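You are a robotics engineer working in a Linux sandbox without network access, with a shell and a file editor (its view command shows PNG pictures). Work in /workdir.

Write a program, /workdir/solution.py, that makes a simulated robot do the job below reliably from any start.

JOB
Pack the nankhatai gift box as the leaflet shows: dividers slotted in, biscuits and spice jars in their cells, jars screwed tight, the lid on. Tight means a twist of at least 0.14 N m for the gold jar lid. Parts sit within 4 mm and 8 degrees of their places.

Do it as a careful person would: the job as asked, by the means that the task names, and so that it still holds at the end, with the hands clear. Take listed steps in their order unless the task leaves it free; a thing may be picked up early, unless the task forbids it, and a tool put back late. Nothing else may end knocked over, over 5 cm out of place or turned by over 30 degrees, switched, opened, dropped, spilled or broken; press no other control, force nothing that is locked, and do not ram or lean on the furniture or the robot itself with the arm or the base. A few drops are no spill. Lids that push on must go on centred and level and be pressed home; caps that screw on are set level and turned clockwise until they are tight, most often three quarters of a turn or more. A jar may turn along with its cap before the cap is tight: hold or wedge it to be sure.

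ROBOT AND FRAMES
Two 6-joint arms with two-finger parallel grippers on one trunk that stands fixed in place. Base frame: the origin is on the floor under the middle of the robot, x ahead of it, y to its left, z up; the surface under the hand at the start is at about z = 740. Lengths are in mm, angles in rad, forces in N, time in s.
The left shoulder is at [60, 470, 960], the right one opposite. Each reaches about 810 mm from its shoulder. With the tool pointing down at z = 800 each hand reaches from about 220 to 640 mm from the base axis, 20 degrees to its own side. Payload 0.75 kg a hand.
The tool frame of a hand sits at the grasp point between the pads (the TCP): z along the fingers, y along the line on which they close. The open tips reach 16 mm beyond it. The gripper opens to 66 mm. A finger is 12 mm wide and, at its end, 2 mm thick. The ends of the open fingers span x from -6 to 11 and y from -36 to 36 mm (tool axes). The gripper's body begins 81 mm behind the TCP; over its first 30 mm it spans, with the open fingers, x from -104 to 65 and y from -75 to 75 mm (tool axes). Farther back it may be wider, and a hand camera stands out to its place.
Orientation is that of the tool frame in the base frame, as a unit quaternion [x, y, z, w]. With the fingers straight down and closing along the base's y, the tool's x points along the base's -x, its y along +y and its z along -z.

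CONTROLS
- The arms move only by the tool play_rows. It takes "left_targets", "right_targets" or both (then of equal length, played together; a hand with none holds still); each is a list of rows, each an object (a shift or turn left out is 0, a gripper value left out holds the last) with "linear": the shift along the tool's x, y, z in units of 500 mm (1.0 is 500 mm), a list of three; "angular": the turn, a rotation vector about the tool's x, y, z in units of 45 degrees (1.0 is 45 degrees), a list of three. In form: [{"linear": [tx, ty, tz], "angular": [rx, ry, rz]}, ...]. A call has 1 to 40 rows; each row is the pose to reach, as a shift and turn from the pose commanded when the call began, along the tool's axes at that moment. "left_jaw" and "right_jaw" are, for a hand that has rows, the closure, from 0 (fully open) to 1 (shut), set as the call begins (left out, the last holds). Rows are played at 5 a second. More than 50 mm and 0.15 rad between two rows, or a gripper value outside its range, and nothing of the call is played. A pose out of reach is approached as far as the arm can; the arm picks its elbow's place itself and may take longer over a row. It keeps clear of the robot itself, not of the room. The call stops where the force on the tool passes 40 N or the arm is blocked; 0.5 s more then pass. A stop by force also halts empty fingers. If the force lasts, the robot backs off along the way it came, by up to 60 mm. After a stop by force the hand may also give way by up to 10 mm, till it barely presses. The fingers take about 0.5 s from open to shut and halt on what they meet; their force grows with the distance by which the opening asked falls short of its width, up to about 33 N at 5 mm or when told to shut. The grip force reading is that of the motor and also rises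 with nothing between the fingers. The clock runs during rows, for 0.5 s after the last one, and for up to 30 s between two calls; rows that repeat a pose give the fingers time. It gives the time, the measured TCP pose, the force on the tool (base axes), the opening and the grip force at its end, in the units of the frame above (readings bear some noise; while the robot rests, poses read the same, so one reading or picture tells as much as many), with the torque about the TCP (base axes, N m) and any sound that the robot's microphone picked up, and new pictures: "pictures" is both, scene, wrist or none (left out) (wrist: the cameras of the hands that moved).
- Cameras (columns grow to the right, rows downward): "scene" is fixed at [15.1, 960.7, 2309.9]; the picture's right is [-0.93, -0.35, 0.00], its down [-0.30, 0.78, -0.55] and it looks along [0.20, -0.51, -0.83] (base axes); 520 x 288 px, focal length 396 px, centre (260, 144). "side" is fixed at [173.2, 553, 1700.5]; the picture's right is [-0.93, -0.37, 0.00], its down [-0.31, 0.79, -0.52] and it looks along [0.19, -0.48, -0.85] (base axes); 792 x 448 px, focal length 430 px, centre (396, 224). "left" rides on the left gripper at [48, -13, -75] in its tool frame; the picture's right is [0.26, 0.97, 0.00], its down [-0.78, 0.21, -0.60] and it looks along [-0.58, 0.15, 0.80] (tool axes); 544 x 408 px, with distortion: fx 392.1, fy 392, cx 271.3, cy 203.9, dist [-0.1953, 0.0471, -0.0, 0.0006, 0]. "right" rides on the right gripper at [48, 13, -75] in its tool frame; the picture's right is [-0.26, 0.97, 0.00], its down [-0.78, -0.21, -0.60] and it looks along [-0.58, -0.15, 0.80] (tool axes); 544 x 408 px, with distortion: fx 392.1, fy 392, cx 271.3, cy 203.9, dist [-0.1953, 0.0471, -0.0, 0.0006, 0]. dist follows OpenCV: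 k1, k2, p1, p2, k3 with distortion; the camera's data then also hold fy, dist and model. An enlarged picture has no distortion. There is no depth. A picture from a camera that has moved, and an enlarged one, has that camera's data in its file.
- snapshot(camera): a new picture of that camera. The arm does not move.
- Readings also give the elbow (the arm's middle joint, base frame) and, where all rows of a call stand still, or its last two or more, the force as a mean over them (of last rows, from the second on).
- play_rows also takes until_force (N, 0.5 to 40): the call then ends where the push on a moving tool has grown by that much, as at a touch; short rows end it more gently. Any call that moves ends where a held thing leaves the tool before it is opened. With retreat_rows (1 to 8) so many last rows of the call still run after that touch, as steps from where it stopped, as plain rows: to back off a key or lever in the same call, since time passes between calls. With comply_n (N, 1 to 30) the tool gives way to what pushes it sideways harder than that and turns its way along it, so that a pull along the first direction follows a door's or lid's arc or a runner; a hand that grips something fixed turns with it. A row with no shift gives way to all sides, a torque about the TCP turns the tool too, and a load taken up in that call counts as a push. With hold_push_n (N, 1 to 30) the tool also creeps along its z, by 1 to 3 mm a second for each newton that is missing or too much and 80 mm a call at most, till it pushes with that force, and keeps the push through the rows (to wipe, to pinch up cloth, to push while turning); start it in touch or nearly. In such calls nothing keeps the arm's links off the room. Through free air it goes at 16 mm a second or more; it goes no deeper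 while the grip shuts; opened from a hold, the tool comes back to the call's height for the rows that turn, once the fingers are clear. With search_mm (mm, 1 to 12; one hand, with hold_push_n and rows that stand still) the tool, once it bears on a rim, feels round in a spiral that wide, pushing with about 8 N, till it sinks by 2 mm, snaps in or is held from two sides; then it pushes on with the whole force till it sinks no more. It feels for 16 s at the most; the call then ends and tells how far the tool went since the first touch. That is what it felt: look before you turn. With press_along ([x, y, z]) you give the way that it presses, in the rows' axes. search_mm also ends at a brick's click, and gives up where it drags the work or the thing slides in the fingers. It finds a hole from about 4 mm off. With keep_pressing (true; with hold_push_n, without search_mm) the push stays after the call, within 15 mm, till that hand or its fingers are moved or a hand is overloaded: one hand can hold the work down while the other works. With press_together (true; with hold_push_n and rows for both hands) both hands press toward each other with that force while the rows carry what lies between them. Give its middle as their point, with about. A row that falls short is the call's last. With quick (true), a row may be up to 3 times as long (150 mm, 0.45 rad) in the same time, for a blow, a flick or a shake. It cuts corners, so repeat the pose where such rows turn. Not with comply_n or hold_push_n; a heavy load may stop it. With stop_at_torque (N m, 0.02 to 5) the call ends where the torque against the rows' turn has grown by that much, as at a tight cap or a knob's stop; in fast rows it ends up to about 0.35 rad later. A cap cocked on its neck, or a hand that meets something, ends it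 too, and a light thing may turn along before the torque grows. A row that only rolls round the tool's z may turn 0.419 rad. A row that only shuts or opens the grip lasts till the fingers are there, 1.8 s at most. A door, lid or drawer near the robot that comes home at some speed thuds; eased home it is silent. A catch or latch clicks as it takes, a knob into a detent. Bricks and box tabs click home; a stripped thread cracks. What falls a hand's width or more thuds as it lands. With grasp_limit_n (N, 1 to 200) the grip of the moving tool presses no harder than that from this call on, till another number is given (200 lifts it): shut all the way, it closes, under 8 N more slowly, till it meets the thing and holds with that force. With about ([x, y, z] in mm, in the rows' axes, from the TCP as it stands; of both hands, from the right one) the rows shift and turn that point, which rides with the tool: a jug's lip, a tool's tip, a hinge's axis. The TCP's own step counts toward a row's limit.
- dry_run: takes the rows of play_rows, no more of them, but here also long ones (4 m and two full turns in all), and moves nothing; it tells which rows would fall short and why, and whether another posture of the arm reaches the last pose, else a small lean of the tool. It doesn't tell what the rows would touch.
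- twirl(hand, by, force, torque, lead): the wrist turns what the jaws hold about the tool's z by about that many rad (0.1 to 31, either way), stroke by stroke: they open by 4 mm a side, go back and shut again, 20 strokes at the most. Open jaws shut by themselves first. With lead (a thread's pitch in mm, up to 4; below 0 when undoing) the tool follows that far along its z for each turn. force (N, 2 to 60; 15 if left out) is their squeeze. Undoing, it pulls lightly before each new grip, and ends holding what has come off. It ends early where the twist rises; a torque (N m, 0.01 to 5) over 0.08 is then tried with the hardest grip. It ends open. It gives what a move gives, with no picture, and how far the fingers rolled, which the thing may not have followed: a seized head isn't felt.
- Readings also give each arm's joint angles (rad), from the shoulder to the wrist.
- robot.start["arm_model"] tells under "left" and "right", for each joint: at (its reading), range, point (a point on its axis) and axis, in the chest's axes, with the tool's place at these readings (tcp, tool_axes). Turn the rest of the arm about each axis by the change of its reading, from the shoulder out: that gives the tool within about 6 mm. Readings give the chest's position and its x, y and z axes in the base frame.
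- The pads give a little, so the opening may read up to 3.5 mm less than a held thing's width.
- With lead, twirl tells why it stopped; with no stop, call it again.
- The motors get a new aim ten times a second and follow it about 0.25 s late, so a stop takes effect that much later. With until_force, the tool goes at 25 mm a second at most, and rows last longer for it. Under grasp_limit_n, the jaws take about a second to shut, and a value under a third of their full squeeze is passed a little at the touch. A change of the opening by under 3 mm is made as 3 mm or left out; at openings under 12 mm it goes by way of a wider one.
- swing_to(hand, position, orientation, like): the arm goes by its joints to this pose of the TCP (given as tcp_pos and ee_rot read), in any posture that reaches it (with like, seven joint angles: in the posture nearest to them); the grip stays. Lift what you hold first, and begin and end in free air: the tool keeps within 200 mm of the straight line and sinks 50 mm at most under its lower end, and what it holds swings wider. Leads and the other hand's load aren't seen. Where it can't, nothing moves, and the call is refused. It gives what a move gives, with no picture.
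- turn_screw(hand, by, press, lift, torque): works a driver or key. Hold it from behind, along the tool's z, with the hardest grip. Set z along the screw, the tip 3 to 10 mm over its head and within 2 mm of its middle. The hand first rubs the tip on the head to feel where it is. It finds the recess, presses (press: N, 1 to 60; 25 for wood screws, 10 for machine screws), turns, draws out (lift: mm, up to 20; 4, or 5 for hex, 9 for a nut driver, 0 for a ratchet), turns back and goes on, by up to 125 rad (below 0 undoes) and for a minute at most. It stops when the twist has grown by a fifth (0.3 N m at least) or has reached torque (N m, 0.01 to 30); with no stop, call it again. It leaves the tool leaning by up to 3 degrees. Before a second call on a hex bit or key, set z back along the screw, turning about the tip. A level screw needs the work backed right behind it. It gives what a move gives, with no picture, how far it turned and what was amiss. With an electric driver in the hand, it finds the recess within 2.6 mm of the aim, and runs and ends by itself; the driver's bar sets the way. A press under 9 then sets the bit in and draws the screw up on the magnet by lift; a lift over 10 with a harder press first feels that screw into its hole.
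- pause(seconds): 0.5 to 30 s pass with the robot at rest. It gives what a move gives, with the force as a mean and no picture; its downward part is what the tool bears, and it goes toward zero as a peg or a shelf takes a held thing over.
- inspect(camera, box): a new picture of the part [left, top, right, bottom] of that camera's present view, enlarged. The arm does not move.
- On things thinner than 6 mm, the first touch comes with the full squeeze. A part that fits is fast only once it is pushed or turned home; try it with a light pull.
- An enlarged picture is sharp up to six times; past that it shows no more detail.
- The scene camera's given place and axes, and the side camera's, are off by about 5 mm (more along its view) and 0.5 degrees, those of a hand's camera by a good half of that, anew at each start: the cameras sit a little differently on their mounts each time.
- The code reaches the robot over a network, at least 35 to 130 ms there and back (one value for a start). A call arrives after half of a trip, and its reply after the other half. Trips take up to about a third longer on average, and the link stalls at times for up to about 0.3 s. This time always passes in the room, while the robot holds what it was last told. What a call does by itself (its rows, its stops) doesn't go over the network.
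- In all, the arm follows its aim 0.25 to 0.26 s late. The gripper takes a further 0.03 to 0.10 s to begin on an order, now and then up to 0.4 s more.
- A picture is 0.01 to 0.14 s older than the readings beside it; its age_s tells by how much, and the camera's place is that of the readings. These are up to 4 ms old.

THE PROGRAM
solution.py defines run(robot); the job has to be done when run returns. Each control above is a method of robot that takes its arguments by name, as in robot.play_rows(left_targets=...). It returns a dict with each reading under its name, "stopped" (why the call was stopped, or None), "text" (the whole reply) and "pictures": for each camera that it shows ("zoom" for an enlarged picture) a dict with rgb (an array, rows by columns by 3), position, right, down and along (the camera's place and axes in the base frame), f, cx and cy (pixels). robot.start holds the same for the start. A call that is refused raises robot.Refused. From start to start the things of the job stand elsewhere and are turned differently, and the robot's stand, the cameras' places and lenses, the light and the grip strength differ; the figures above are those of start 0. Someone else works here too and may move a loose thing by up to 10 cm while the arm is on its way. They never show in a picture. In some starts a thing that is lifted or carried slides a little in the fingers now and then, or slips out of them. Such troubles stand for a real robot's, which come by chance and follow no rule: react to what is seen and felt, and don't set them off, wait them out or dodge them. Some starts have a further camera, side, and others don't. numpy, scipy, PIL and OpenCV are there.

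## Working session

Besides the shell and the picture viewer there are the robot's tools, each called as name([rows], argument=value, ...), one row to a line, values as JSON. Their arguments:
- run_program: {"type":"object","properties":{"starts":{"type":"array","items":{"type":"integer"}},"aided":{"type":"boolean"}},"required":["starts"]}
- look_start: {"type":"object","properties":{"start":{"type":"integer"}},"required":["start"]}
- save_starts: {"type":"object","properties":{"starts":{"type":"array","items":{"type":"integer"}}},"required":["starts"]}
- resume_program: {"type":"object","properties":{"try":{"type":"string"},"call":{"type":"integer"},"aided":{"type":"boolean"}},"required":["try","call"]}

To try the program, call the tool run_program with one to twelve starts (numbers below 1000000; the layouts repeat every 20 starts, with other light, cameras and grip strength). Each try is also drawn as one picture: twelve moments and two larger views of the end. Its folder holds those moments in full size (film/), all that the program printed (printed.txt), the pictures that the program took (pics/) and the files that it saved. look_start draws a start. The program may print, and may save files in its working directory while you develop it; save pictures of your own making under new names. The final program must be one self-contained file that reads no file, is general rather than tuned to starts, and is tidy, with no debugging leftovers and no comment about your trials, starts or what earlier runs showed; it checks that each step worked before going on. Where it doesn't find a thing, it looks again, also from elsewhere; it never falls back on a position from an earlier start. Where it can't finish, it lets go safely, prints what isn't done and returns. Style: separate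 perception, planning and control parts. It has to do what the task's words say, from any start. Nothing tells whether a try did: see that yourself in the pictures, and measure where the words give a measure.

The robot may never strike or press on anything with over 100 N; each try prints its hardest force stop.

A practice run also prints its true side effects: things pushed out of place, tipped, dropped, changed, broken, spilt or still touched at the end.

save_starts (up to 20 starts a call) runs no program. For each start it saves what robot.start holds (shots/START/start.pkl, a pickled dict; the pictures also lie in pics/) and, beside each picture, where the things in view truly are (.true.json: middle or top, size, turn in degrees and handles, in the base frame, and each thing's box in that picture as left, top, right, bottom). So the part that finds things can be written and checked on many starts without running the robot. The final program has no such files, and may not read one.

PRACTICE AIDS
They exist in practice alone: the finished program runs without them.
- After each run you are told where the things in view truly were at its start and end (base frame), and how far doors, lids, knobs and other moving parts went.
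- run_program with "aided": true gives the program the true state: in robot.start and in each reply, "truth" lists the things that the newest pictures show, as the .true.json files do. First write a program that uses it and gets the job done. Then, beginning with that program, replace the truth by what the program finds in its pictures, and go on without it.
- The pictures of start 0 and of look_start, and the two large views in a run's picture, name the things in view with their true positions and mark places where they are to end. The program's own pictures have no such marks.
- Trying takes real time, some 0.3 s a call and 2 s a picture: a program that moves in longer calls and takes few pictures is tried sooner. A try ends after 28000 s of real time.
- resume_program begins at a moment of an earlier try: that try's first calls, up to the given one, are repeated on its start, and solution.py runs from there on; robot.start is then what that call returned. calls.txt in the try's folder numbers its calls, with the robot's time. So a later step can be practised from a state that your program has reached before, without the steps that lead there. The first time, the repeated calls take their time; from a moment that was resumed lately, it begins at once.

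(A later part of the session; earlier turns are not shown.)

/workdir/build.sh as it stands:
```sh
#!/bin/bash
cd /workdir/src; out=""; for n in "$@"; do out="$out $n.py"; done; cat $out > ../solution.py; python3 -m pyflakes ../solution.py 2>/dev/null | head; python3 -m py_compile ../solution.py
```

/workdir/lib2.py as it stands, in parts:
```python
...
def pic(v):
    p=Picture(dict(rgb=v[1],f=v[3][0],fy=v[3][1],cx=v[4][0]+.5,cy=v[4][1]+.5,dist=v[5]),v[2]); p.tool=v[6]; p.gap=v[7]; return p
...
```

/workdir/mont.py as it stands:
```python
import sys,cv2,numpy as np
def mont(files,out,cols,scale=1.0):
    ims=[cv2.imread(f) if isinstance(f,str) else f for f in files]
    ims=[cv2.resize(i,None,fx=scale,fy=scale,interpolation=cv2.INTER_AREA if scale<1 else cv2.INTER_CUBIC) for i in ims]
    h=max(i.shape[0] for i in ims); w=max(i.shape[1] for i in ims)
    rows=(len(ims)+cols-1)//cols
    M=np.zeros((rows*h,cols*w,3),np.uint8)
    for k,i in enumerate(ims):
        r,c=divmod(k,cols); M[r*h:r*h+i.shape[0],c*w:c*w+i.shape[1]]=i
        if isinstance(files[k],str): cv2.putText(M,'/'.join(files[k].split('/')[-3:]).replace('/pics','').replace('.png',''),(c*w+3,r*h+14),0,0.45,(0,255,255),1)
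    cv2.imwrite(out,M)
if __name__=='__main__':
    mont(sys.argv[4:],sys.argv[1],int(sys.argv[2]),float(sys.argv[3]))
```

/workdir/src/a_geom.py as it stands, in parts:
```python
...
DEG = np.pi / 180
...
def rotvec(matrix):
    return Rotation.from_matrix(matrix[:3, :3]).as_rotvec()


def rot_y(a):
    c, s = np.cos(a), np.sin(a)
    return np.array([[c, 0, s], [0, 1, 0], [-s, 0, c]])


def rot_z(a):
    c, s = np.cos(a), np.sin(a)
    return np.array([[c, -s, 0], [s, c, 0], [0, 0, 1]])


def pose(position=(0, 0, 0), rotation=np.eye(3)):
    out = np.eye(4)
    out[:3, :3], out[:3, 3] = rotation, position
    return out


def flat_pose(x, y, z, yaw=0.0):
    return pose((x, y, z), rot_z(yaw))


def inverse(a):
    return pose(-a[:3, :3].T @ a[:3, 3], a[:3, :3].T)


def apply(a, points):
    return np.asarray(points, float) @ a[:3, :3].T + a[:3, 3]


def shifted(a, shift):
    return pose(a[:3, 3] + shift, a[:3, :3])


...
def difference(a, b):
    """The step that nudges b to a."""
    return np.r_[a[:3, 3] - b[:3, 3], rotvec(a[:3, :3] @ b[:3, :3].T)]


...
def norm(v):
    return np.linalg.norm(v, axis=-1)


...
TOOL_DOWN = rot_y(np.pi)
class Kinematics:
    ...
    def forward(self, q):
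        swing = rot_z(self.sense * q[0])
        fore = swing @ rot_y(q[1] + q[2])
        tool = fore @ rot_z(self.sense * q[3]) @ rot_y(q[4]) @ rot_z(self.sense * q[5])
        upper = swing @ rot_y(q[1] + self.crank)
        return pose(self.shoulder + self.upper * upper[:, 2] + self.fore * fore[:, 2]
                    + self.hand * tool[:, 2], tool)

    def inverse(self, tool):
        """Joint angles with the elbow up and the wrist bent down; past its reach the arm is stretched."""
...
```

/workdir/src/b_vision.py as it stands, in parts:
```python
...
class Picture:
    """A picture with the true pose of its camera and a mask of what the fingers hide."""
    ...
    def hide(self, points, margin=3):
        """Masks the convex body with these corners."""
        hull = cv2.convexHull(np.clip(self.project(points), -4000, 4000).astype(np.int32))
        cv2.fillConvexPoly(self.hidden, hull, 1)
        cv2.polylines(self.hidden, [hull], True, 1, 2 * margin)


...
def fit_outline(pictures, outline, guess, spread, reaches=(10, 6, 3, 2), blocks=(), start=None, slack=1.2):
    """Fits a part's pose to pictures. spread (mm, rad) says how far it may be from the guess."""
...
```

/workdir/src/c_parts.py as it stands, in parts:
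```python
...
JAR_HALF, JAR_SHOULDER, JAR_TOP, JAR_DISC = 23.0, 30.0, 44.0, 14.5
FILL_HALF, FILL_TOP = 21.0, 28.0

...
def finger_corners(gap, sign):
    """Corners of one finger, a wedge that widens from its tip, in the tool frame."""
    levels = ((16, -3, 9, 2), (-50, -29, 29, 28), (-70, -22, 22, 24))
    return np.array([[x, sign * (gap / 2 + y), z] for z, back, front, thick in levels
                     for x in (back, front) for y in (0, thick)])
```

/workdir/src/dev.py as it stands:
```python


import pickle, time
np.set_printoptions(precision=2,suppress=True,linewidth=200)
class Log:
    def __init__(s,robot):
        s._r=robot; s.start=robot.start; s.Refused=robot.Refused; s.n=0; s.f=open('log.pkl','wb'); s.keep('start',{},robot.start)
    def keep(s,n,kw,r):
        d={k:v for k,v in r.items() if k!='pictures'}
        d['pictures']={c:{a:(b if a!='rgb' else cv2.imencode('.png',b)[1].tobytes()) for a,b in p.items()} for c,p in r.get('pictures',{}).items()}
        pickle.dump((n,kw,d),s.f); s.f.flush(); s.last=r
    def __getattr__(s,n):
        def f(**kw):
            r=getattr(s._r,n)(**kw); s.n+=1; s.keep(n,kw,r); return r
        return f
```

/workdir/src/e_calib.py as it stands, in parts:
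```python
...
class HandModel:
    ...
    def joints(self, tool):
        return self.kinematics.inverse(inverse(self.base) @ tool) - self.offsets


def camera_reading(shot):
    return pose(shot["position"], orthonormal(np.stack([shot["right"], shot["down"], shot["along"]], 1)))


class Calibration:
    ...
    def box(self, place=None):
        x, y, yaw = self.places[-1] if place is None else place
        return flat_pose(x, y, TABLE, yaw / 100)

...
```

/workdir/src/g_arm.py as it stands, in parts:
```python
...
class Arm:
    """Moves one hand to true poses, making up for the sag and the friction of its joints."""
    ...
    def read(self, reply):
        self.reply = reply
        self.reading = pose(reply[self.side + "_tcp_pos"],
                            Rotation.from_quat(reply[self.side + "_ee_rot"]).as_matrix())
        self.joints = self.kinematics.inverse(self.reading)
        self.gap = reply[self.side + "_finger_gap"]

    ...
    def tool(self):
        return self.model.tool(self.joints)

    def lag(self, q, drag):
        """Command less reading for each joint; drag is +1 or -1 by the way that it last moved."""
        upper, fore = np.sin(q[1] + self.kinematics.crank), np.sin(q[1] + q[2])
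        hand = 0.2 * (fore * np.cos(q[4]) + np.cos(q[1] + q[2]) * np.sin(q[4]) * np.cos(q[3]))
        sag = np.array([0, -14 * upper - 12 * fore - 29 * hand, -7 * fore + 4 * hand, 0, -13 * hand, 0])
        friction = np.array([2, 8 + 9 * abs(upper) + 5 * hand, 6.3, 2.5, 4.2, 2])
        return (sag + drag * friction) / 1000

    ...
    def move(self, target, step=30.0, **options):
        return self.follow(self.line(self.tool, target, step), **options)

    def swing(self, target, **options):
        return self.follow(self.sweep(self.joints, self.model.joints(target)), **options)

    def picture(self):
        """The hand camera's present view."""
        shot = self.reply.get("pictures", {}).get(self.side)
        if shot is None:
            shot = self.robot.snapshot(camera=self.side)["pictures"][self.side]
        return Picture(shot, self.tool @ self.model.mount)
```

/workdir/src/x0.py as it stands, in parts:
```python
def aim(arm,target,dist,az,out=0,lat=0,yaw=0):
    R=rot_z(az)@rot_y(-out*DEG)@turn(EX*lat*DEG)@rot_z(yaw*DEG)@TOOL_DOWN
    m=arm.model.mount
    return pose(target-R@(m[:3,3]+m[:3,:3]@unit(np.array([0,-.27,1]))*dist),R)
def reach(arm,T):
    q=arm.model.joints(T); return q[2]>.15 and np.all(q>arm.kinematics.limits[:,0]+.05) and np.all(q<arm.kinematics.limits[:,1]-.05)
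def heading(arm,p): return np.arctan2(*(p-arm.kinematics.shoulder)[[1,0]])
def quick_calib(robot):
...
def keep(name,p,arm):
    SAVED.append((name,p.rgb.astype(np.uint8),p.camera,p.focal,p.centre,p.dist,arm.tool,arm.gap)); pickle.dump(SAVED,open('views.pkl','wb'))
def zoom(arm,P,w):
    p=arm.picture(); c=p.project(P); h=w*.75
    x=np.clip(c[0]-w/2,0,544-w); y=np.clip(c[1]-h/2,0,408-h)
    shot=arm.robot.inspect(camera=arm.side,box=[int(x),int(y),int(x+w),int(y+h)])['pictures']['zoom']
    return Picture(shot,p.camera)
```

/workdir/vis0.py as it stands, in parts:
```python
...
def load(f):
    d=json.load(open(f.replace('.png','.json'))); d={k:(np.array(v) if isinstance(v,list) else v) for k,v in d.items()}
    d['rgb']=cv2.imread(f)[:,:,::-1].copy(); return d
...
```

View /workdir/v/m1.png

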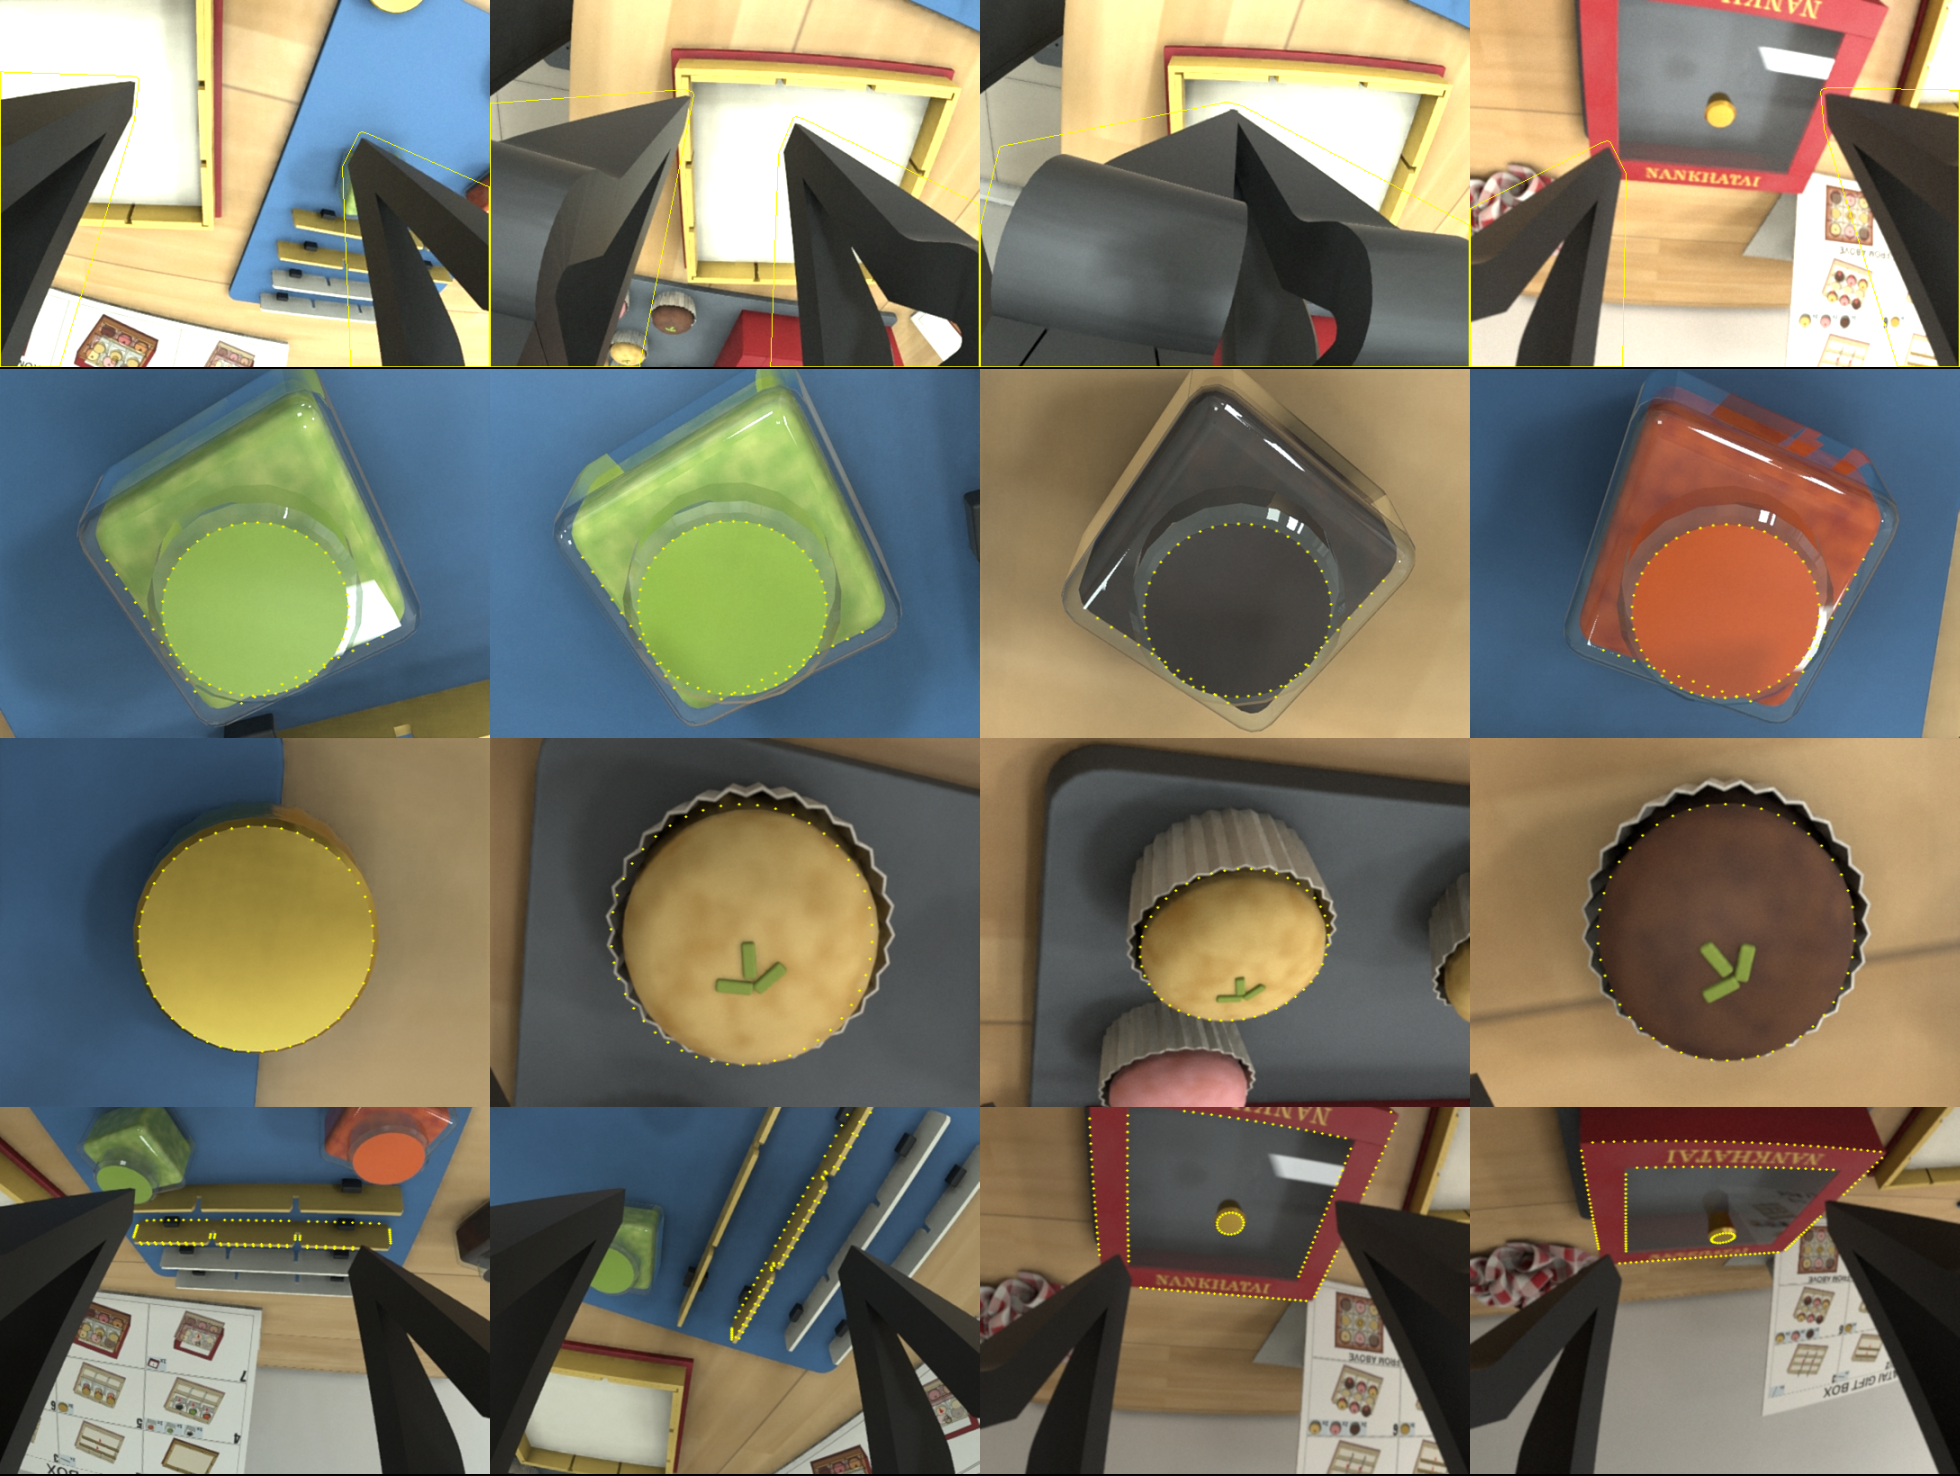

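```bash
cd /workdir && sed -i 's/FILL_HALF, FILL_TOP = 21.0, 28.0/FILL_HALF, FILL_TOP = 20.5, 28.0/' src/c_parts.py && python3 - <<'E'
s=open('src/g_arm.py').read()
s=s.replace('''    def picture(self):''','''    def grip(self, opening, force=200, rows=1, **options):
        still = [{"linear": [0, 0, 0], "angular": [0, 0, 0]}] * rows
        self.read(self.robot.play_rows(**{self.side + "_targets": still,
                                          self.side + "_jaw": float(np.clip(1 - opening / self.OPEN, 0, 1))},
                                       grasp_limit_n=force, **options))
        return self.reply

    def picture(self):''')
s=s.replace('''        return Picture(shot, self.tool @ self.model.mount)''','''        picture = Picture(shot, self.tool @ self.model.mount)
        for sign in (-1, 1):
            picture.hide(apply(self.tool, finger_corners(self.gap, sign)))
        return picture''')
open('src/g_arm.py','w').write(s)
E
cat >> src/dev.py <<'E'
class _P(pickle.Pickler):
    def persistent_id(s,o): return 'robot' if isinstance(o,Log) else None
    def reducer_override(s,o):
        if (isinstance(o,type) or callable(o)) and getattr(o,'__name__',None) in globals() and globals()[o.__name__] is o and getattr(o,'__module__',None)==__name__: return (eval,('__import__("builtins")._G["%s"]'%o.__name__,))
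        return NotImplemented
def save_state(robot,name,state):
    with open(f'ck_{name}.pkl','wb') as f: _P(f).dump((robot.n,state))
    print(f'[checkpoint {name} after call {robot.n}]')
def load_state(robot,path):
    import builtins; builtins._G=globals()
    u=type('U',(pickle.Unpickler,),{'persistent_load':lambda s,p:robot})(open(path,'rb'))
    n,state=u.load(); robot.n=n
    return state
E
cat >> src/x0.py <<'E'
from functools import partial
LONG=partial(divider_outline,length=192,notch_at=31.25,notches_up=True); SHORT=partial(divider_outline,length=177,notch_at=28.75,notches_up=False)
def fmt(d): return np.r_[d[:3],d[3:]/DEG]
def grasp(yaw,tip,tilt=0,pad=2.5):
    R=rot_z(yaw)@rot_y(-tilt)@TOOL_DOWN
    return pose(np.array(tip,float)-R@[pad,0,16],R)
def rep(tag,a,T=None):
    r=a.reply; print(tag,'t',round(r['t'],1),'err',None if T is None else fmt(difference(a.tool,T)),'F',r[a.side+'_ft_force'],'M',r[a.side+'_torque'],'gap',a.gap,r[a.side+'_grip_force'],r['stopped'],[l for l in r['text'].split('\n') if not l.startswith(('left_','right_','t:','chest','pictures','truth'))])
def go(a,T,z=880,**k):
    a.move(shifted(a.tool,[0,0,max(0,z-a.tool[2,3])]),hold=0); a.swing(shifted(T,[0,0,max(0,z-T[2,3])]),hold=0); a.move(T,**k)
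def fine(a,T,tol=.5,**k):
    for i in range(3):
        d=difference(a.tool,T)
        if norm(d[:3])<tol and norm(d[3:])<.25*DEG: break
        a.move(T,hold=2,**k)
def look(a,P,dist,yaw=0,out=0):
    for o in range(out,50,5):
        T=aim(a,P,dist,heading(a,P),o,0,yaw)
        if reach(a,T): break
    go(a,T,pictures='wrist',opening=66); p=a.picture(); keep('v',p,a); return p
def truth(robot,n,i=0):
    t=[t for t in robot.last['truth'] if n in t['name']][i]; return flat_pose(*t['centre'][:2],t['foot_top_z'][0],t['yaw']*DEG)
def watch(a,box,w=300):
    a.reply={}; z=zoom(a,box[:3,3]+[0,0,25],w); keep('w',z,a); return z
def best_yaw(a,P,G,ns=2):
    c=[P@pose((0,0,0),rot_z(k*2*np.pi/ns)) for k in range(ns)]
    return min(c,key=lambda P:abs(a.model.joints(P@G)[5]))
FLAT=[5,5,.3,.002,.002,.05]
E
cat > src/x3.py <<'E'
def run(robot):
    robot=Log(robot); T0={n:[flat_pose(*t['centre'][:2],t['foot_top_z'][0],t['yaw']*DEG) for t in robot.start['truth'] if n in t['name']] for n in ('long','short','saffron','pistachio','clove','gold','rose','cocoa','cardamom','box lid')}
    A,cal=quick_calib(robot); L,R=A['left'],A['right']; box=cal.box()
    save_state(robot,'cal',(A,cal,T0))
    # drag
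    G=grasp(np.pi/2,(-96.5,0,12)); T=box@G
    go(L,shifted(T,[0,0,30]),opening=30); fine(L,shifted(T,[0,0,30])); L.move(T,step=10); rep('at wall',L,T)
    L.grip(0,20); rep('gripped',L,T)
    new=flat_pose(365,25,740,-90*DEG); T=new@inverse(box)@L.tool
    L.move(T,step=8,touch=True); rep('dragged',L,T)
    L.grip(30); rep('open',L,T); L.move(shifted(L.tool,[0,0,60]))
    p=look(L,new[:3,3],300,0,10); f=fit_outline([p],box_outline,new,[10,10,.3,.002,.002,.1],(20,12,6,3,2)); box=f.pose; print('box',fmt(difference(box,new)),f.matched,f.seen)
    R.swing(aim(R,box[:3,3]+[0,0,25],420,heading(R,box[:3,3]),20))
    save_state(robot,'box',(A,cal,T0,box))
    for name,i,ol,slot in (('long',0,LONG,flat_pose(0,28.75,6.3)),('long',1,LONG,flat_pose(0,-28.75,6.3)),('short',0,SHORT,flat_pose(31.25,0,6.3,np.pi/2)),('short',1,SHORT,flat_pose(-31.25,0,6.3,np.pi/2))):
        P=T0[name][i]; p=look(L,P[:3,3],240,0,15)
        f=fit_outline([p],ol,P,[3,3,.5,.005,.005,.02],(6,4,3,2)); print(name,i,'found',fmt(difference(f.pose,P)),f.matched,f.seen)
        G=grasp(0,(0,0,9)); P=best_yaw(L,f.pose,G); T=P@G
        go(L,shifted(T,[0,0,20]),opening=20); fine(L,shifted(T,[0,0,20])); L.move(T,step=8); rep('at divider',L,T)
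        L.grip(0); rep('gripped',L,T); held=inverse(L.tool)@P
        L.move(shifted(L.tool,[0,0,15]),step=5); rep('lifted',L)
        S=best_yaw(L,box@slot,inverse(held)); T=shifted(S,[0,0,28])@inverse(held)
        go(L,T,z=850); fine(L,T); rep('hover',L,T); keep('own',L.picture(),L)
        z=watch(R,box); 
        fb=fit_outline([z],box_outline,box,[3,3,2,.01,.01,.02],(8,4,3,2)); fd=fit_outline([z],ol,L.tool@held,[2,2,2,.02,.02,.02],(6,4,3,2))
        print(' watch box',fmt(difference(fb.pose,box)),fb.matched,fb.seen,'div',fmt(difference(fd.pose,L.tool@held)),fd.matched,fd.seen)
        for h in (17,8,0):
            T=shifted(S,[0,0,h])@inverse(held); L.move(T,step=3,touch=True,hold=2); rep('down %d'%h,L,T)
        L.grip(16); rep('open',L,T); go(L,pose([330,300,900],L.tool[:3,:3]))
        z=watch(R,box); fb=fit_outline([z],box_outline,box,[3,3,2,.01,.01,.02],(8,4,3,2)); fd=fit_outline([z],ol,S,[2,2,3,.02,.03,.02],(6,4,3,2))
        print(' after box',fmt(difference(fb.pose,box)),fb.matched,fb.seen,'div',fmt(difference(fd.pose,S)),fd.matched,fd.seen)
    save_state(robot,'div',(A,cal,T0,box))
E
./build.sh a_geom b_vision c_parts e_calib g_arm dev x0 x3
```

```text
(no output)
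```

run_program(starts=[0], aided=true)

```text
start 0: the program ran to its end; ended at 255 s after 154 calls; force stops 0; side effects: none; picture: runs/011_start0/film.png
truly, at the start (base frame, mm): gift box middle [434.0, 25.0, 753.0], turned -77.0 degrees; long divider middle [480.0, 300.0, 758.0], turned -90.0 degrees; long divider middle [520.0, 300.0, 758.0], turned -90.0 degrees; short divider middle [560.0, 300.0, 758.0], turned -90.0 degrees; short divider middle [600.0, 300.0, 758.0], turned -90.0 degrees; square saffron jar middle [415.0, 373.0, 770.0], turned -23.0 degrees; square pistachio jar middle [429.0, 249.0, 770.0], turned -77.0 degrees; square clove jar middle [518.0, 474.0, 762.0], turned 68.0 degrees; cardamom biscuit case middle [315.0, -338.0, 764.0], turned 177.0 degrees; rose biscuit case middle [288.0, -155.0, 764.0], turned -90.0 degrees; cocoa biscuit case middle [375.0, -438.0, 756.0], turned -171.0 degrees; cocoa biscuit case middle [360.0, -158.0, 764.0], turned 47.0 degrees; rose biscuit case middle [387.0, -337.0, 764.0], turned -90.0 degrees; cardamom biscuit case middle [317.0, -255.0, 764.0], turned -90.0 degrees; gift box lid middle [532.0, -255.0, 786.0], turned -90.0 degrees; gold jar lid middle [328.0, 417.0, 754.0], turned -39.0 degrees
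truly, at the end (base frame, mm): gift box middle [370.0, 24.0, 753.0], turned -89.0 degrees; long divider middle [399.0, 25.0, 756.0], turned -89.0 degrees; long divider middle [340.0, 24.0, 756.0], turned -89.0 degrees; short divider middle [370.0, -7.0, 756.0], turned 1.0 degrees; short divider middle [372.0, 55.0, 770.0], turned 1.0 degrees; square saffron jar middle [415.0, 373.0, 770.0], turned -23.0 degrees; square pistachio jar middle [429.0, 249.0, 770.0], turned -77.0 degrees; square clove jar middle [518.0, 474.0, 762.0], turned 68.0 degrees; cardamom biscuit case middle [315.0, -338.0, 764.0], turned 177.0 degrees; rose biscuit case middle [288.0, -155.0, 764.0], turned -90.0 degrees; cocoa biscuit case middle [375.0, -438.0, 756.0], turned -171.0 degrees; cocoa biscuit case middle [360.0, -158.0, 764.0], turned 47.0 degrees; rose biscuit case middle [387.0, -337.0, 764.0], turned -90.0 degrees; cardamom biscuit case middle [317.0, -255.0, 764.0], turned -90.0 degrees; gift box lid middle [532.0, -255.0, 786.0], turned -90.0 degrees; gold jar lid middle [328.0, 417.0, 754.0], turned -39.0 degrees
 [0.14, 0.17, -0.02] gap 1.7 32.8 None ["left joints allow a turn about the tool's z of: [4.014, -1.92]"]
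down 8 t 207.0 err [ 0.13  0.22 -1.68  0.11  0.   -0.04] F [-4.0, 4.8, 3.2] M [0.18, 0.17, 0.01] gap 1.7 32.3 None ["left joints allow a turn about the tool's z of: [4.014, -1.92]"]
down 0 t 208.6 err [-0.4   0.72  0.11  0.1   0.01 -0.08] F [3.1, -5.1, 7.8] M [0.27, 0.18, 0.0] gap 1.7 33.2 None ["left joints allow a turn about the tool's z of: [4.014, -1.92]"]
open t 209.7 err [-0.28  1.34 -1.68  0.33  0.13  0.26] F [0.0, 0.3, 2.8] M [0.17, 0.07, -0.06] gap 15.5 0.1 None ["left joints allow a turn about the tool's z of: [4.014, -1.92]"]
 after box [-1.71 -2.4  -1.03 -0.15  0.01 -0.33] 312 358 div [-2.82 -2.39 -3.02 -3.15 -0.39 -0.49] 62 108
short 1 found [-0.17  1.18  0.17  0.07 -0.03 -0.17] 93 93
at divider t 230.0 err [ 0.92  0.02 -0.78  0.01 -0.37  0.  ] F [1.6, -0.5, 2.3] M [-0.02, 0.28, 0.04] gap 19.9 0.0 None ["left joints allow a turn about the tool's z of: [1.745, -4.189]"]
gripped t 231.0 err [ 0.52 -0.16 -1.29  0.01 -0.2   0.01] F [0.9, -1.1, 3.0] M [0.02, 0.24, -0.05] gap 1.7 33.1 None ["left joints allow a turn about the tool's z of: [1.745, -4.189]"]
lifted t 232.4 err None F [1.3, 0.5, -4.6] M [-0.11, -0.24, 0.0] gap 1.7 33.4 None ["left joints allow a turn about the tool's z of: [1.745, -4.189]"]
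hover t 242.2 err [-1.2   0.17 -1.83 -0.1  -0.07  0.  ] F [6.9, -8.6, -4.0] M [0.19, 0.08, -0.03] gap 1.7 32.9 None ["left joints allow a turn about the tool's z of: [4.014, -2.094]"]
 watch box [-1.79 -2.42 -0.87 -0.18  0.05 -0.31] 263 358 div [-1.63 -1.15 -1.92  0.19 -0.27 -0.45] 71 108
down 17 t 244.6 err [ 0.88 -2.85  3.42 -0.56 -0.18  0.09] F [-1.5, 1.9, 4.5] M [0.24, 0.34, -0.06] gap 1.7 32.9 None ["left joints allow a turn about the tool's z of: [4.014, -2.094]"]
down 8 t 246.6 err [ 1.93 -3.6  12.14 -0.9  -0.52 -0.15] F [-0.5, 1.1, 19.6] M [0.29, 0.49, -0.11] gap 1.7 33.0 None ["left joints allow a turn about the tool's z of: [4.014, -2.094]"]
down 0 t 249.0 err [ 3.48 -5.07 19.26 -1.24 -0.98 -0.17] F [-4.6, 6.5, 27.5] M [0.36, 0.19, -0.07] gap 1.7 33.5 None ["left joints allow a turn about the tool's z of: [4.014, -2.094]"]
open t 250.0 err [ 0.54  0.02  0.39  0.21 -0.12 -0.  ] F [0.4, -1.1, 3.4] M [0.16, 0.2, 0.02] gap 15.5 0.1 None ["left joints allow a turn about the tool's z of: [4.014, -2.094]"]
 after box [-0.97 -3.33 -0.91 -0.16  0.02 -0.35] 309 358 div [ 1.36 -0.54  8.03  0.08 -5.17 -0.09] 76 108
[checkpoint div after call 154]
```

```bash
cd /workdir && sed -i "s/'pictures','truth'))\])/'pictures','truth','left joints','right joints'))])/" src/x0.py && tail -n +21 runs/011_start0/printed.txt | sed 's/\["left joints.*//' | head -42; cat > t10.py <<'E'
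from lib2 import *
import sys
V=[pic(v) for v in pickle.load(open(sys.argv[1]+'/views.pkl','rb'))]
idx=eval(sys.argv[2]) if len(sys.argv)>2 else range(len(V))
ims=[]
for i in idx:
    p=V[i]; im=cv2.resize(np.clip(p.rgb*min(2.5,230/np.percentile(p.rgb,99)),0,255)[:,:,::-1].astype(np.uint8),(544,408)); cv2.putText(im,str(i),(5,20),0,0.7,(0,255,255),2); ims.append(im)
mont(ims,'v/m1.png',4,.88); print(len(V))
E
cp t10.py views.py; python3 views.py runs/011_start0 "[1,2,3,4,10,11,12,14,15,16]"
```

```text
[array([ 433.01,   26.14, -135.11])]
[checkpoint cal after call 21]
at wall t 85.4 err [-0.54  0.56 -0.65 -0.07  0.05 -0.08] F [1.7, -1.3, 3.7] M [0.21, 0.16, -0.03] gap 30.0 0.0 None 
gripped t 87.0 err [-1.14  0.78 -2.26  0.02  0.17  0.27] F [0.8, 0.0, 3.9] M [-0.03, 0.32, -0.03] gap 7.6 25.7 None 
dragged t 89.0 err [ 1.21 -0.19  0.73  0.41  0.08  0.98] F [7.8, -7.4, -5.7] M [0.14, 0.06, 0.15] gap 7.6 26.0 None 
open t 90.0 err [ 0.46 -0.53  1.32  0.08 -0.13  0.16] F [6.1, -7.5, -3.8] M [0.16, 0.17, -0.04] gap 29.6 0.0 None 
box [ 2.85  1.09 -0.26  0.06  0.03  1.17] 240 242
[checkpoint box after call 36]
long 0 found [-0.11  1.71 -0.03  0.03  0.02  0.01] 94 94
at divider t 113.9 err [-0.8   0.15 -0.23  0.02  0.31 -0.14] F [-0.4, 0.5, 3.9] M [0.04, 0.25, 0.05] gap 20.4 0.0 None 
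gripped t 114.9 err [-0.6   0.32 -0.42  0.02  0.15 -0.15] F [0.5, 0.2, 3.3] M [0.1, 0.27, 0.03] gap 1.7 32.8 None 
lifted t 116.4 err None F [-1.0, -0.2, -4.9] M [-0.15, -0.19, 0.03] gap 1.7 32.6 None 
hover t 123.8 err [-0.37 -0.06 -0.25 -0.04 -0.14 -0.01] F [8.5, -10.3, -3.1] M [0.09, 0.17, -0.03] gap 1.7 32.9 None 
 watch box [-1.45 -2.83 -2.14 -0.2   0.02  0.07] 276 358 div [-1.23 -2.2  -3.    0.12 -0.19 -0.2 ] 60 111
down 17 t 126.2 err [-0.33  0.87  1.4  -0.13  0.13 -0.23] F [-3.4, 5.2, 3.7] M [-0.06, 0.02, -0.01] gap 1.7 33.2 None 
down 8 t 128.0 err [ 1.39 -0.65  4.19 -0.55 -0.11  0.3 ] F [-7.1, 9.7, 4.9] M [-0.12, 0.13, 0.01] gap 1.7 33.0 None 
down 0 t 130.1 err [ 3.05 -1.87  8.79 -0.71 -0.27  0.29] F [-1.2, 3.7, 11.8] M [0.43, 0.25, -0.03] gap 1.7 33.5 None 
open t 131.1 err [ 0.98 -1.36  1.33 -0.15 -0.17 -0.06] F [-4.3, 7.3, 2.6] M [0.09, 0.13, 0.01] gap 15.5 0.1 None 
 after box [-0.31 -4.43 -1.97 -0.2   0.03 -0.22] 337 357 div [ 4.56 -1.37  0.91 -2.9   0.56  2.21] 89 111
long 1 found [-0.23  1.39 -0.    0.03  0.04 -0.07] 94 94
at divider t 152.5 err [-1.81  0.7  -0.24  0.22  0.61  0.19] F [-4.0, 1.4, 2.6] M [0.13, 0.21, -0.05] gap 19.9 0.0 None 
gripped t 153.5 err [-0.23  0.02 -0.54  0.05  0.12  0.26] F [-0.5, -1.1, 3.5] M [0.23, 0.21, -0.05] gap 1.7 32.9 None 
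lifted t 155.0 err None F [0.3, 0.3, -6.1] M [-0.02, -0.22, -0.02] gap 1.7 32.9 None 
hover t 163.8 err [ 1.67 -1.43  1.27 -0.62 -0.06  0.25] F [2.3, -3.7, 1.3] M [0.22, 0.11, -0.04] gap 1.7 33.0 None 
 watch box [-0.3  -4.38 -1.36 -0.14 -0.05 -0.24] 195 358 div [-1.53 -2.45 -2.31 -0.38  0.02 -0.19] 64 111
down 17 t 166.3 err [ 0.46  0.06  1.43 -0.06 -0.11 -0.22] F [-3.9, 7.3, 3.3] M [-0.18, -0.18, 0.04] gap 1.7 33.5 None 
down 8 t 168.1 err [ 0.7   0.14  1.64  0.01 -0.16 -0.27] F [2.1, -0.5, 3.2] M [0.22, 0.13, -0.04] gap 1.7 33.6 None 
down 0 t 170.0 err [-0.06  0.88  0.51  0.08  0.1  -0.31] F [0.0, 1.2, 3.5] M [0.2, 0.08, 0.03] gap 1.7 32.8 None 
open t 171.0 err [-1.52  1.48 -2.27  0.47  0.19 -0.4 ] F [-3.9, 6.7, 0.7] M [-0.2, -0.17, 0.02] gap 15.5 0.1 None 
 after box [-1.53 -3.08 -1.29 -0.17  0.01 -0.36] 325 358 div [-0.41 -1.93 -5.17 -1.22  0.3  -0.85] 94 111
short 0 found [-0.17  1.44  0.22  0.06  0.04 -0.01] 93 93
at divider t 190.9 err [ 0.47 -0.45  0.16  0.16  0.04 -0.06] F [1.4, -0.7, 3.2] M [0.17, 0.21, -0.04] gap 19.5 0.1 None 
gripped t 191.9 err [ 0.16 -0.26 -0.44  0.15  0.04 -0.07] F [0.2, -0.4, 5.4] M [0.05, 0.24, 0.02] gap 1.7 32.6 None 
lifted t 193.3 err None F [2.7, -1.4, -5.9] M [-0.07, -0.23, -0.02] gap 1.7 32.9 None 
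hover t 203.1 err [-0.39 -0.5  -0.22 -0.1   0.08  0.19] F [5.1, -8.3, -1.8] M [-0.04, -0.11, -0.03] gap 1.7 32.4 None 
 watch box [-1.53 -3.   -1.07 -0.17 -0.01 -0.38] 225 358 div [-2.04 -1.99 -2.01 -0.13  0.05 -0.2 ] 56 108
down 17 t 205.4 err [-0.75  0.5  -0.51 -0.23 -0.01 -0.01] F [0.3, -0.7, 2.6] M [0.14, 0.17, -0.02] gap 1.7 32.8 None 
down 8 t 207.0 err [ 0.13  0.22 -1.68  0.11  0.   -0.04] F [-4.0, 4.8, 3.2] M [0.18, 0.17, 0.01] gap 1.7 32.3 None 
down 0 t 208.6 err [-0.4   0.72  0.11  0.1   0.01 -0.08] F [3.1, -5.1, 7.8] M [0.27, 0.18, 0.0] gap 1.7 33.2 None 
open t 209.7 err [-0.28  1.34 -1.68  0.33  0.13  0.26] F [0.0, 0.3, 2.8] M [0.17, 0.07, -0.06] gap 15.5 0.1 None 
 after box [-1.71 -2.4  -1.03 -0.15  0.01 -0.33] 312 358 div [-2.82 -2.39 -3.02 -3.15 -0.39 -0.49] 62 108
short 1 found [-0.17  1.18  0.17  0.07 -0.03 -0.17] 93 93
17
```

View /workdir/v/m1.png

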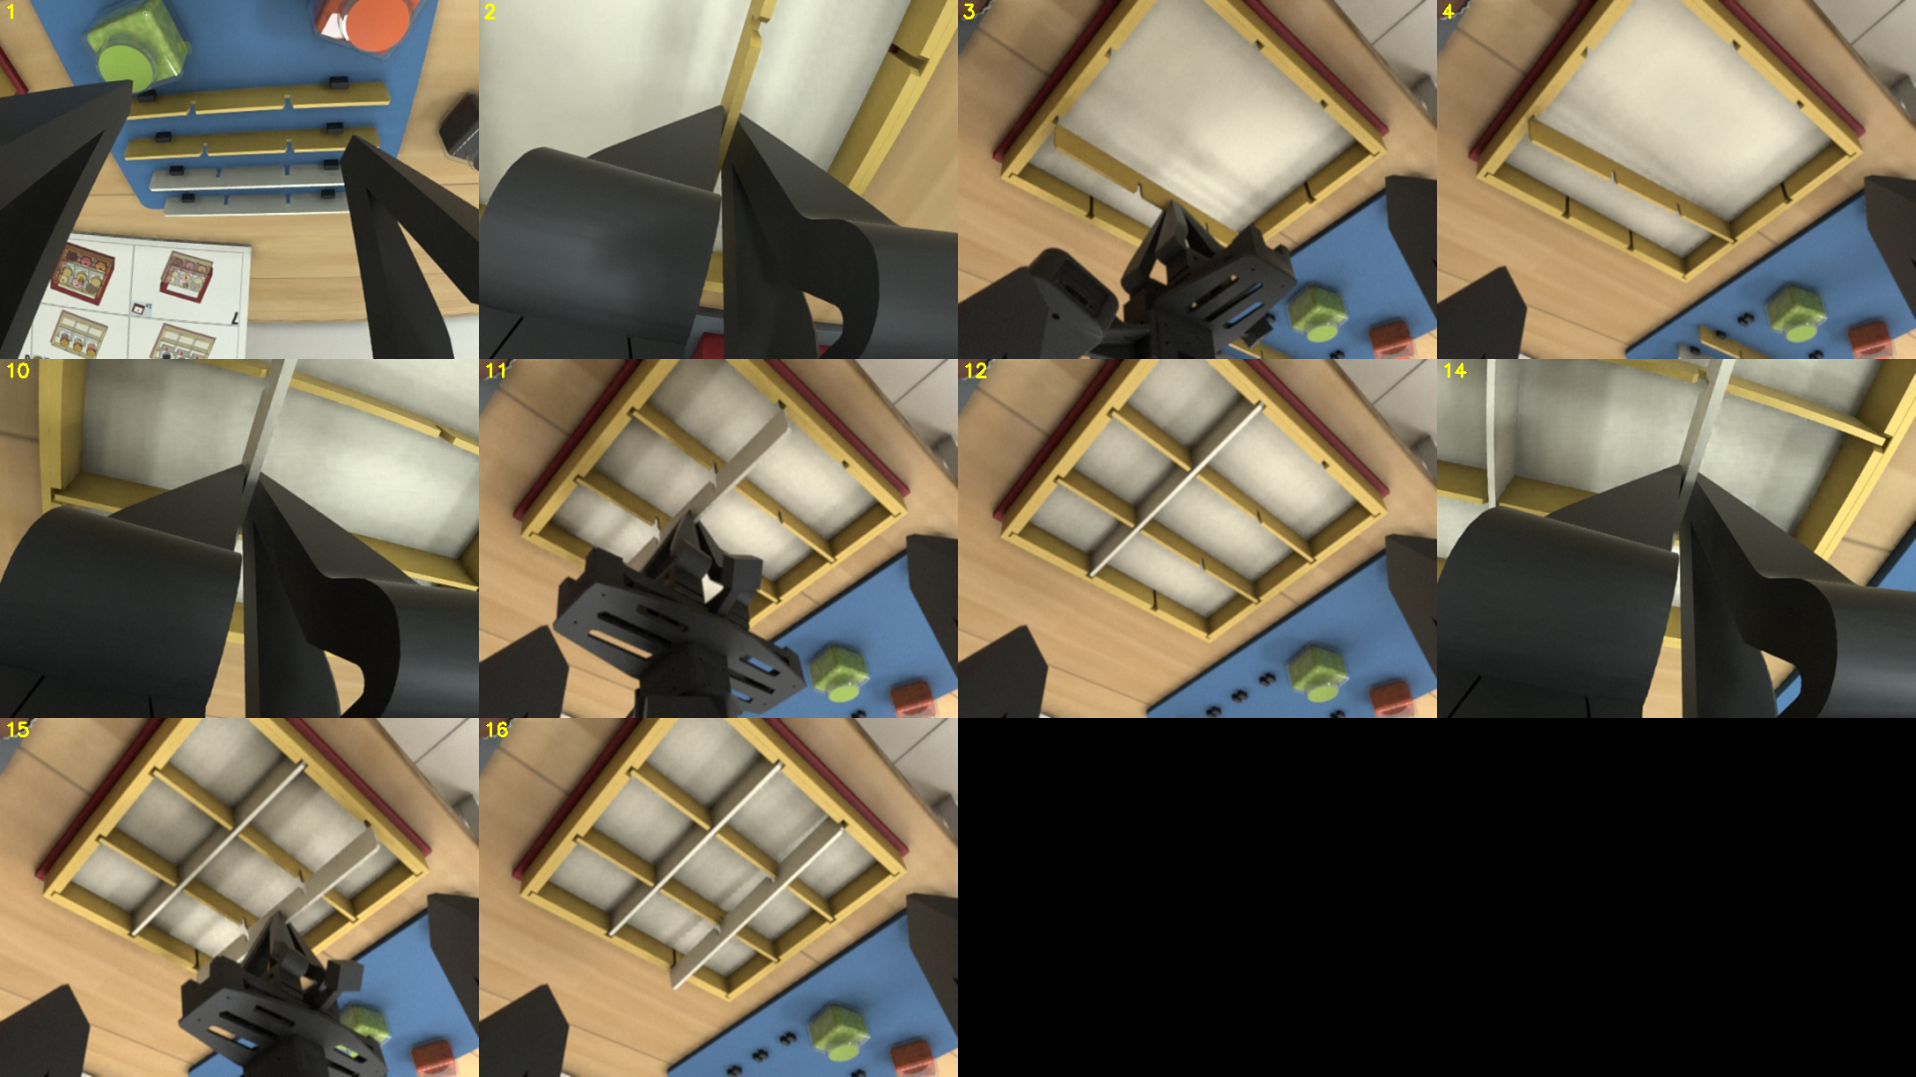

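```bash
cd /workdir && cat >> lib2.py <<'E'
def log(run):
    f=open(run+'/log.pkl','rb'); out=[]
    while 1:
        try: out.append(pickle.load(f))
        except Exception: return out
def shot(p):
    p=dict(p); p['rgb']=cv2.imdecode(np.frombuffer(p['rgb'],np.uint8),1); return p
def fmt(d): return np.r_[d[:3],d[3:]/DEG]
def reading(r,side): return pose(r[side+'_tcp_pos'],Rotation.from_quat(r[side+'_ee_rot']).as_matrix())
E
cat > t13.py <<'E'
from lib2 import *
Lg=log('runs/011_start0')
R0=None
for i,(n,kw,r) in enumerate(Lg):
    if i>=35 and i<70 and 'right_tcp_pos' in r:
        T=reading(r,'right')
        if i==36: R0=T
        if R0 is not None and i<42: print(i,n,r['t'],fmt(difference(T,R0)))
    if i>36 and 'right' in r['pictures'] or 'zoom' in r['pictures']:
        p=list(r['pictures'].values())[0]; C=camera_reading(p)
        m=inverse(reading(Lg[0][2],'right'))@camera_reading(Lg[0][2]['pictures']['right'])
        print(i,n,fmt(difference(C@inverse(m),R0)),p['f'],p['cx'],p['cy'],kw)
        if i>90: break
E
python3 t13.py
```

```text
36 play_rows 99.3 [0. 0. 0. 0. 0. 0.]
37 play_rows 100.1 [0.1 0.1 0.2 0.  0.  0. ]
38 play_rows 102.3 [ 0.3   0.5   0.5   0.06 -0.1  -0.01]
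39 play_rows 103.4 [ 0.4   0.7   0.6   0.06 -0.1  -0.01]
40 play_rows 104.2 [ 0.5   0.8   0.7   0.06 -0.1  -0.01]
41 play_rows 107.4 [ 0.6   1.1   1.    0.11 -0.19 -0.02]
55 snapshot [ 0.71  3.24  1.31  0.18 -0.24  0.07] 392.1 271.3 203.9 {'camera': 'right'}
56 inspect [ 0.71  3.24  1.31  0.18 -0.24  0.07] 650.2 274.9 371.8 {'camera': 'right', 'box': [120, 0, 420, 225]}
64 snapshot [ 0.81  3.43  1.1   0.18 -0.24  0.07] 392.1 271.3 203.9 {'camera': 'right'}
65 inspect [ 0.81  3.43  1.1   0.18 -0.24  0.07] 650.2 274.9 371.8 {'camera': 'right', 'box': [120, 0, 420, 225]}
85 snapshot [ 0.8   3.59  0.75  0.14 -0.22  0.06] 392.1 271.3 203.9 {'camera': 'right'}
86 inspect [ 0.8   3.59  0.75  0.14 -0.22  0.06] 650.2 274.9 371.8 {'camera': 'right', 'box': [120, 0, 420, 225]}
94 snapshot [ 0.58  3.29  0.83  0.12 -0.22  0.08] 392.1 271.3 203.9 {'camera': 'right'}
```

```bash
cd /workdir && cat > src/x4.py <<'E'
def run(robot):
    robot=Log(robot); L=Arm(robot,'left'); K=L.kinematics
    rng=np.random.default_rng(1); out=[]
    def step(dq,hold=1,n=1):
        o=inverse(K.forward(L.command)); rows=[]
        for k in range(1,n+1):
            row=o@K.forward(L.command+dq*k/n); rows.append({"linear": (row[:3, 3] / 500).tolist(), "angular": (rotvec(row) / (np.pi / 4)).tolist()})
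        L.command=L.command+dq; q0=L.joints.copy()
        L.read(robot.play_rows(left_targets=rows+rows[-1:]*hold))
        print('cmd',(dq*1000).round(1),'got',((L.joints-q0)*1000).round(1),'play',((L.command-L.joints-L.lag(L.joints,0))*1000).round(1), L.reply['left_ft_force'])
    for P,yaw in (((380,40,830),-50),((420,330,830),40)):
        T=pose(P,rot_z(yaw*DEG)@TOOL_DOWN); L.swing(T); 
        L.read(robot.swing_to(hand='left',position=list(map(float,P)),orientation=Rotation.from_matrix(T[:3,:3]).as_quat().tolist())); L.command=K.inverse(T)
        print('pose',P,L.joints,'F',((L.lag(L.joints,1)-L.lag(L.joints,0))*1000))
        s=np.array([1,1,1,1,-1,1.])
        for sg in (1,-1):
            step(sg*s*np.array([10,45,20,10,15,10])/1000,n=3)
            for d,h in ((2,1),(2,1),(2,1),(2,3),(5,1),(5,1),(5,0),(5,3),(1,1),(1,1),(0,1),(0,5)): step(sg*s*d/1000,h)
        for k in range(6): step((-1)**k*s*np.array([10,45,20,10,15,10])/1000,n=(3,3,1,1,8,8)[k])
E
./build.sh a_geom b_vision c_parts e_calib g_arm dev x0 x4
```

```text
(no output)
```

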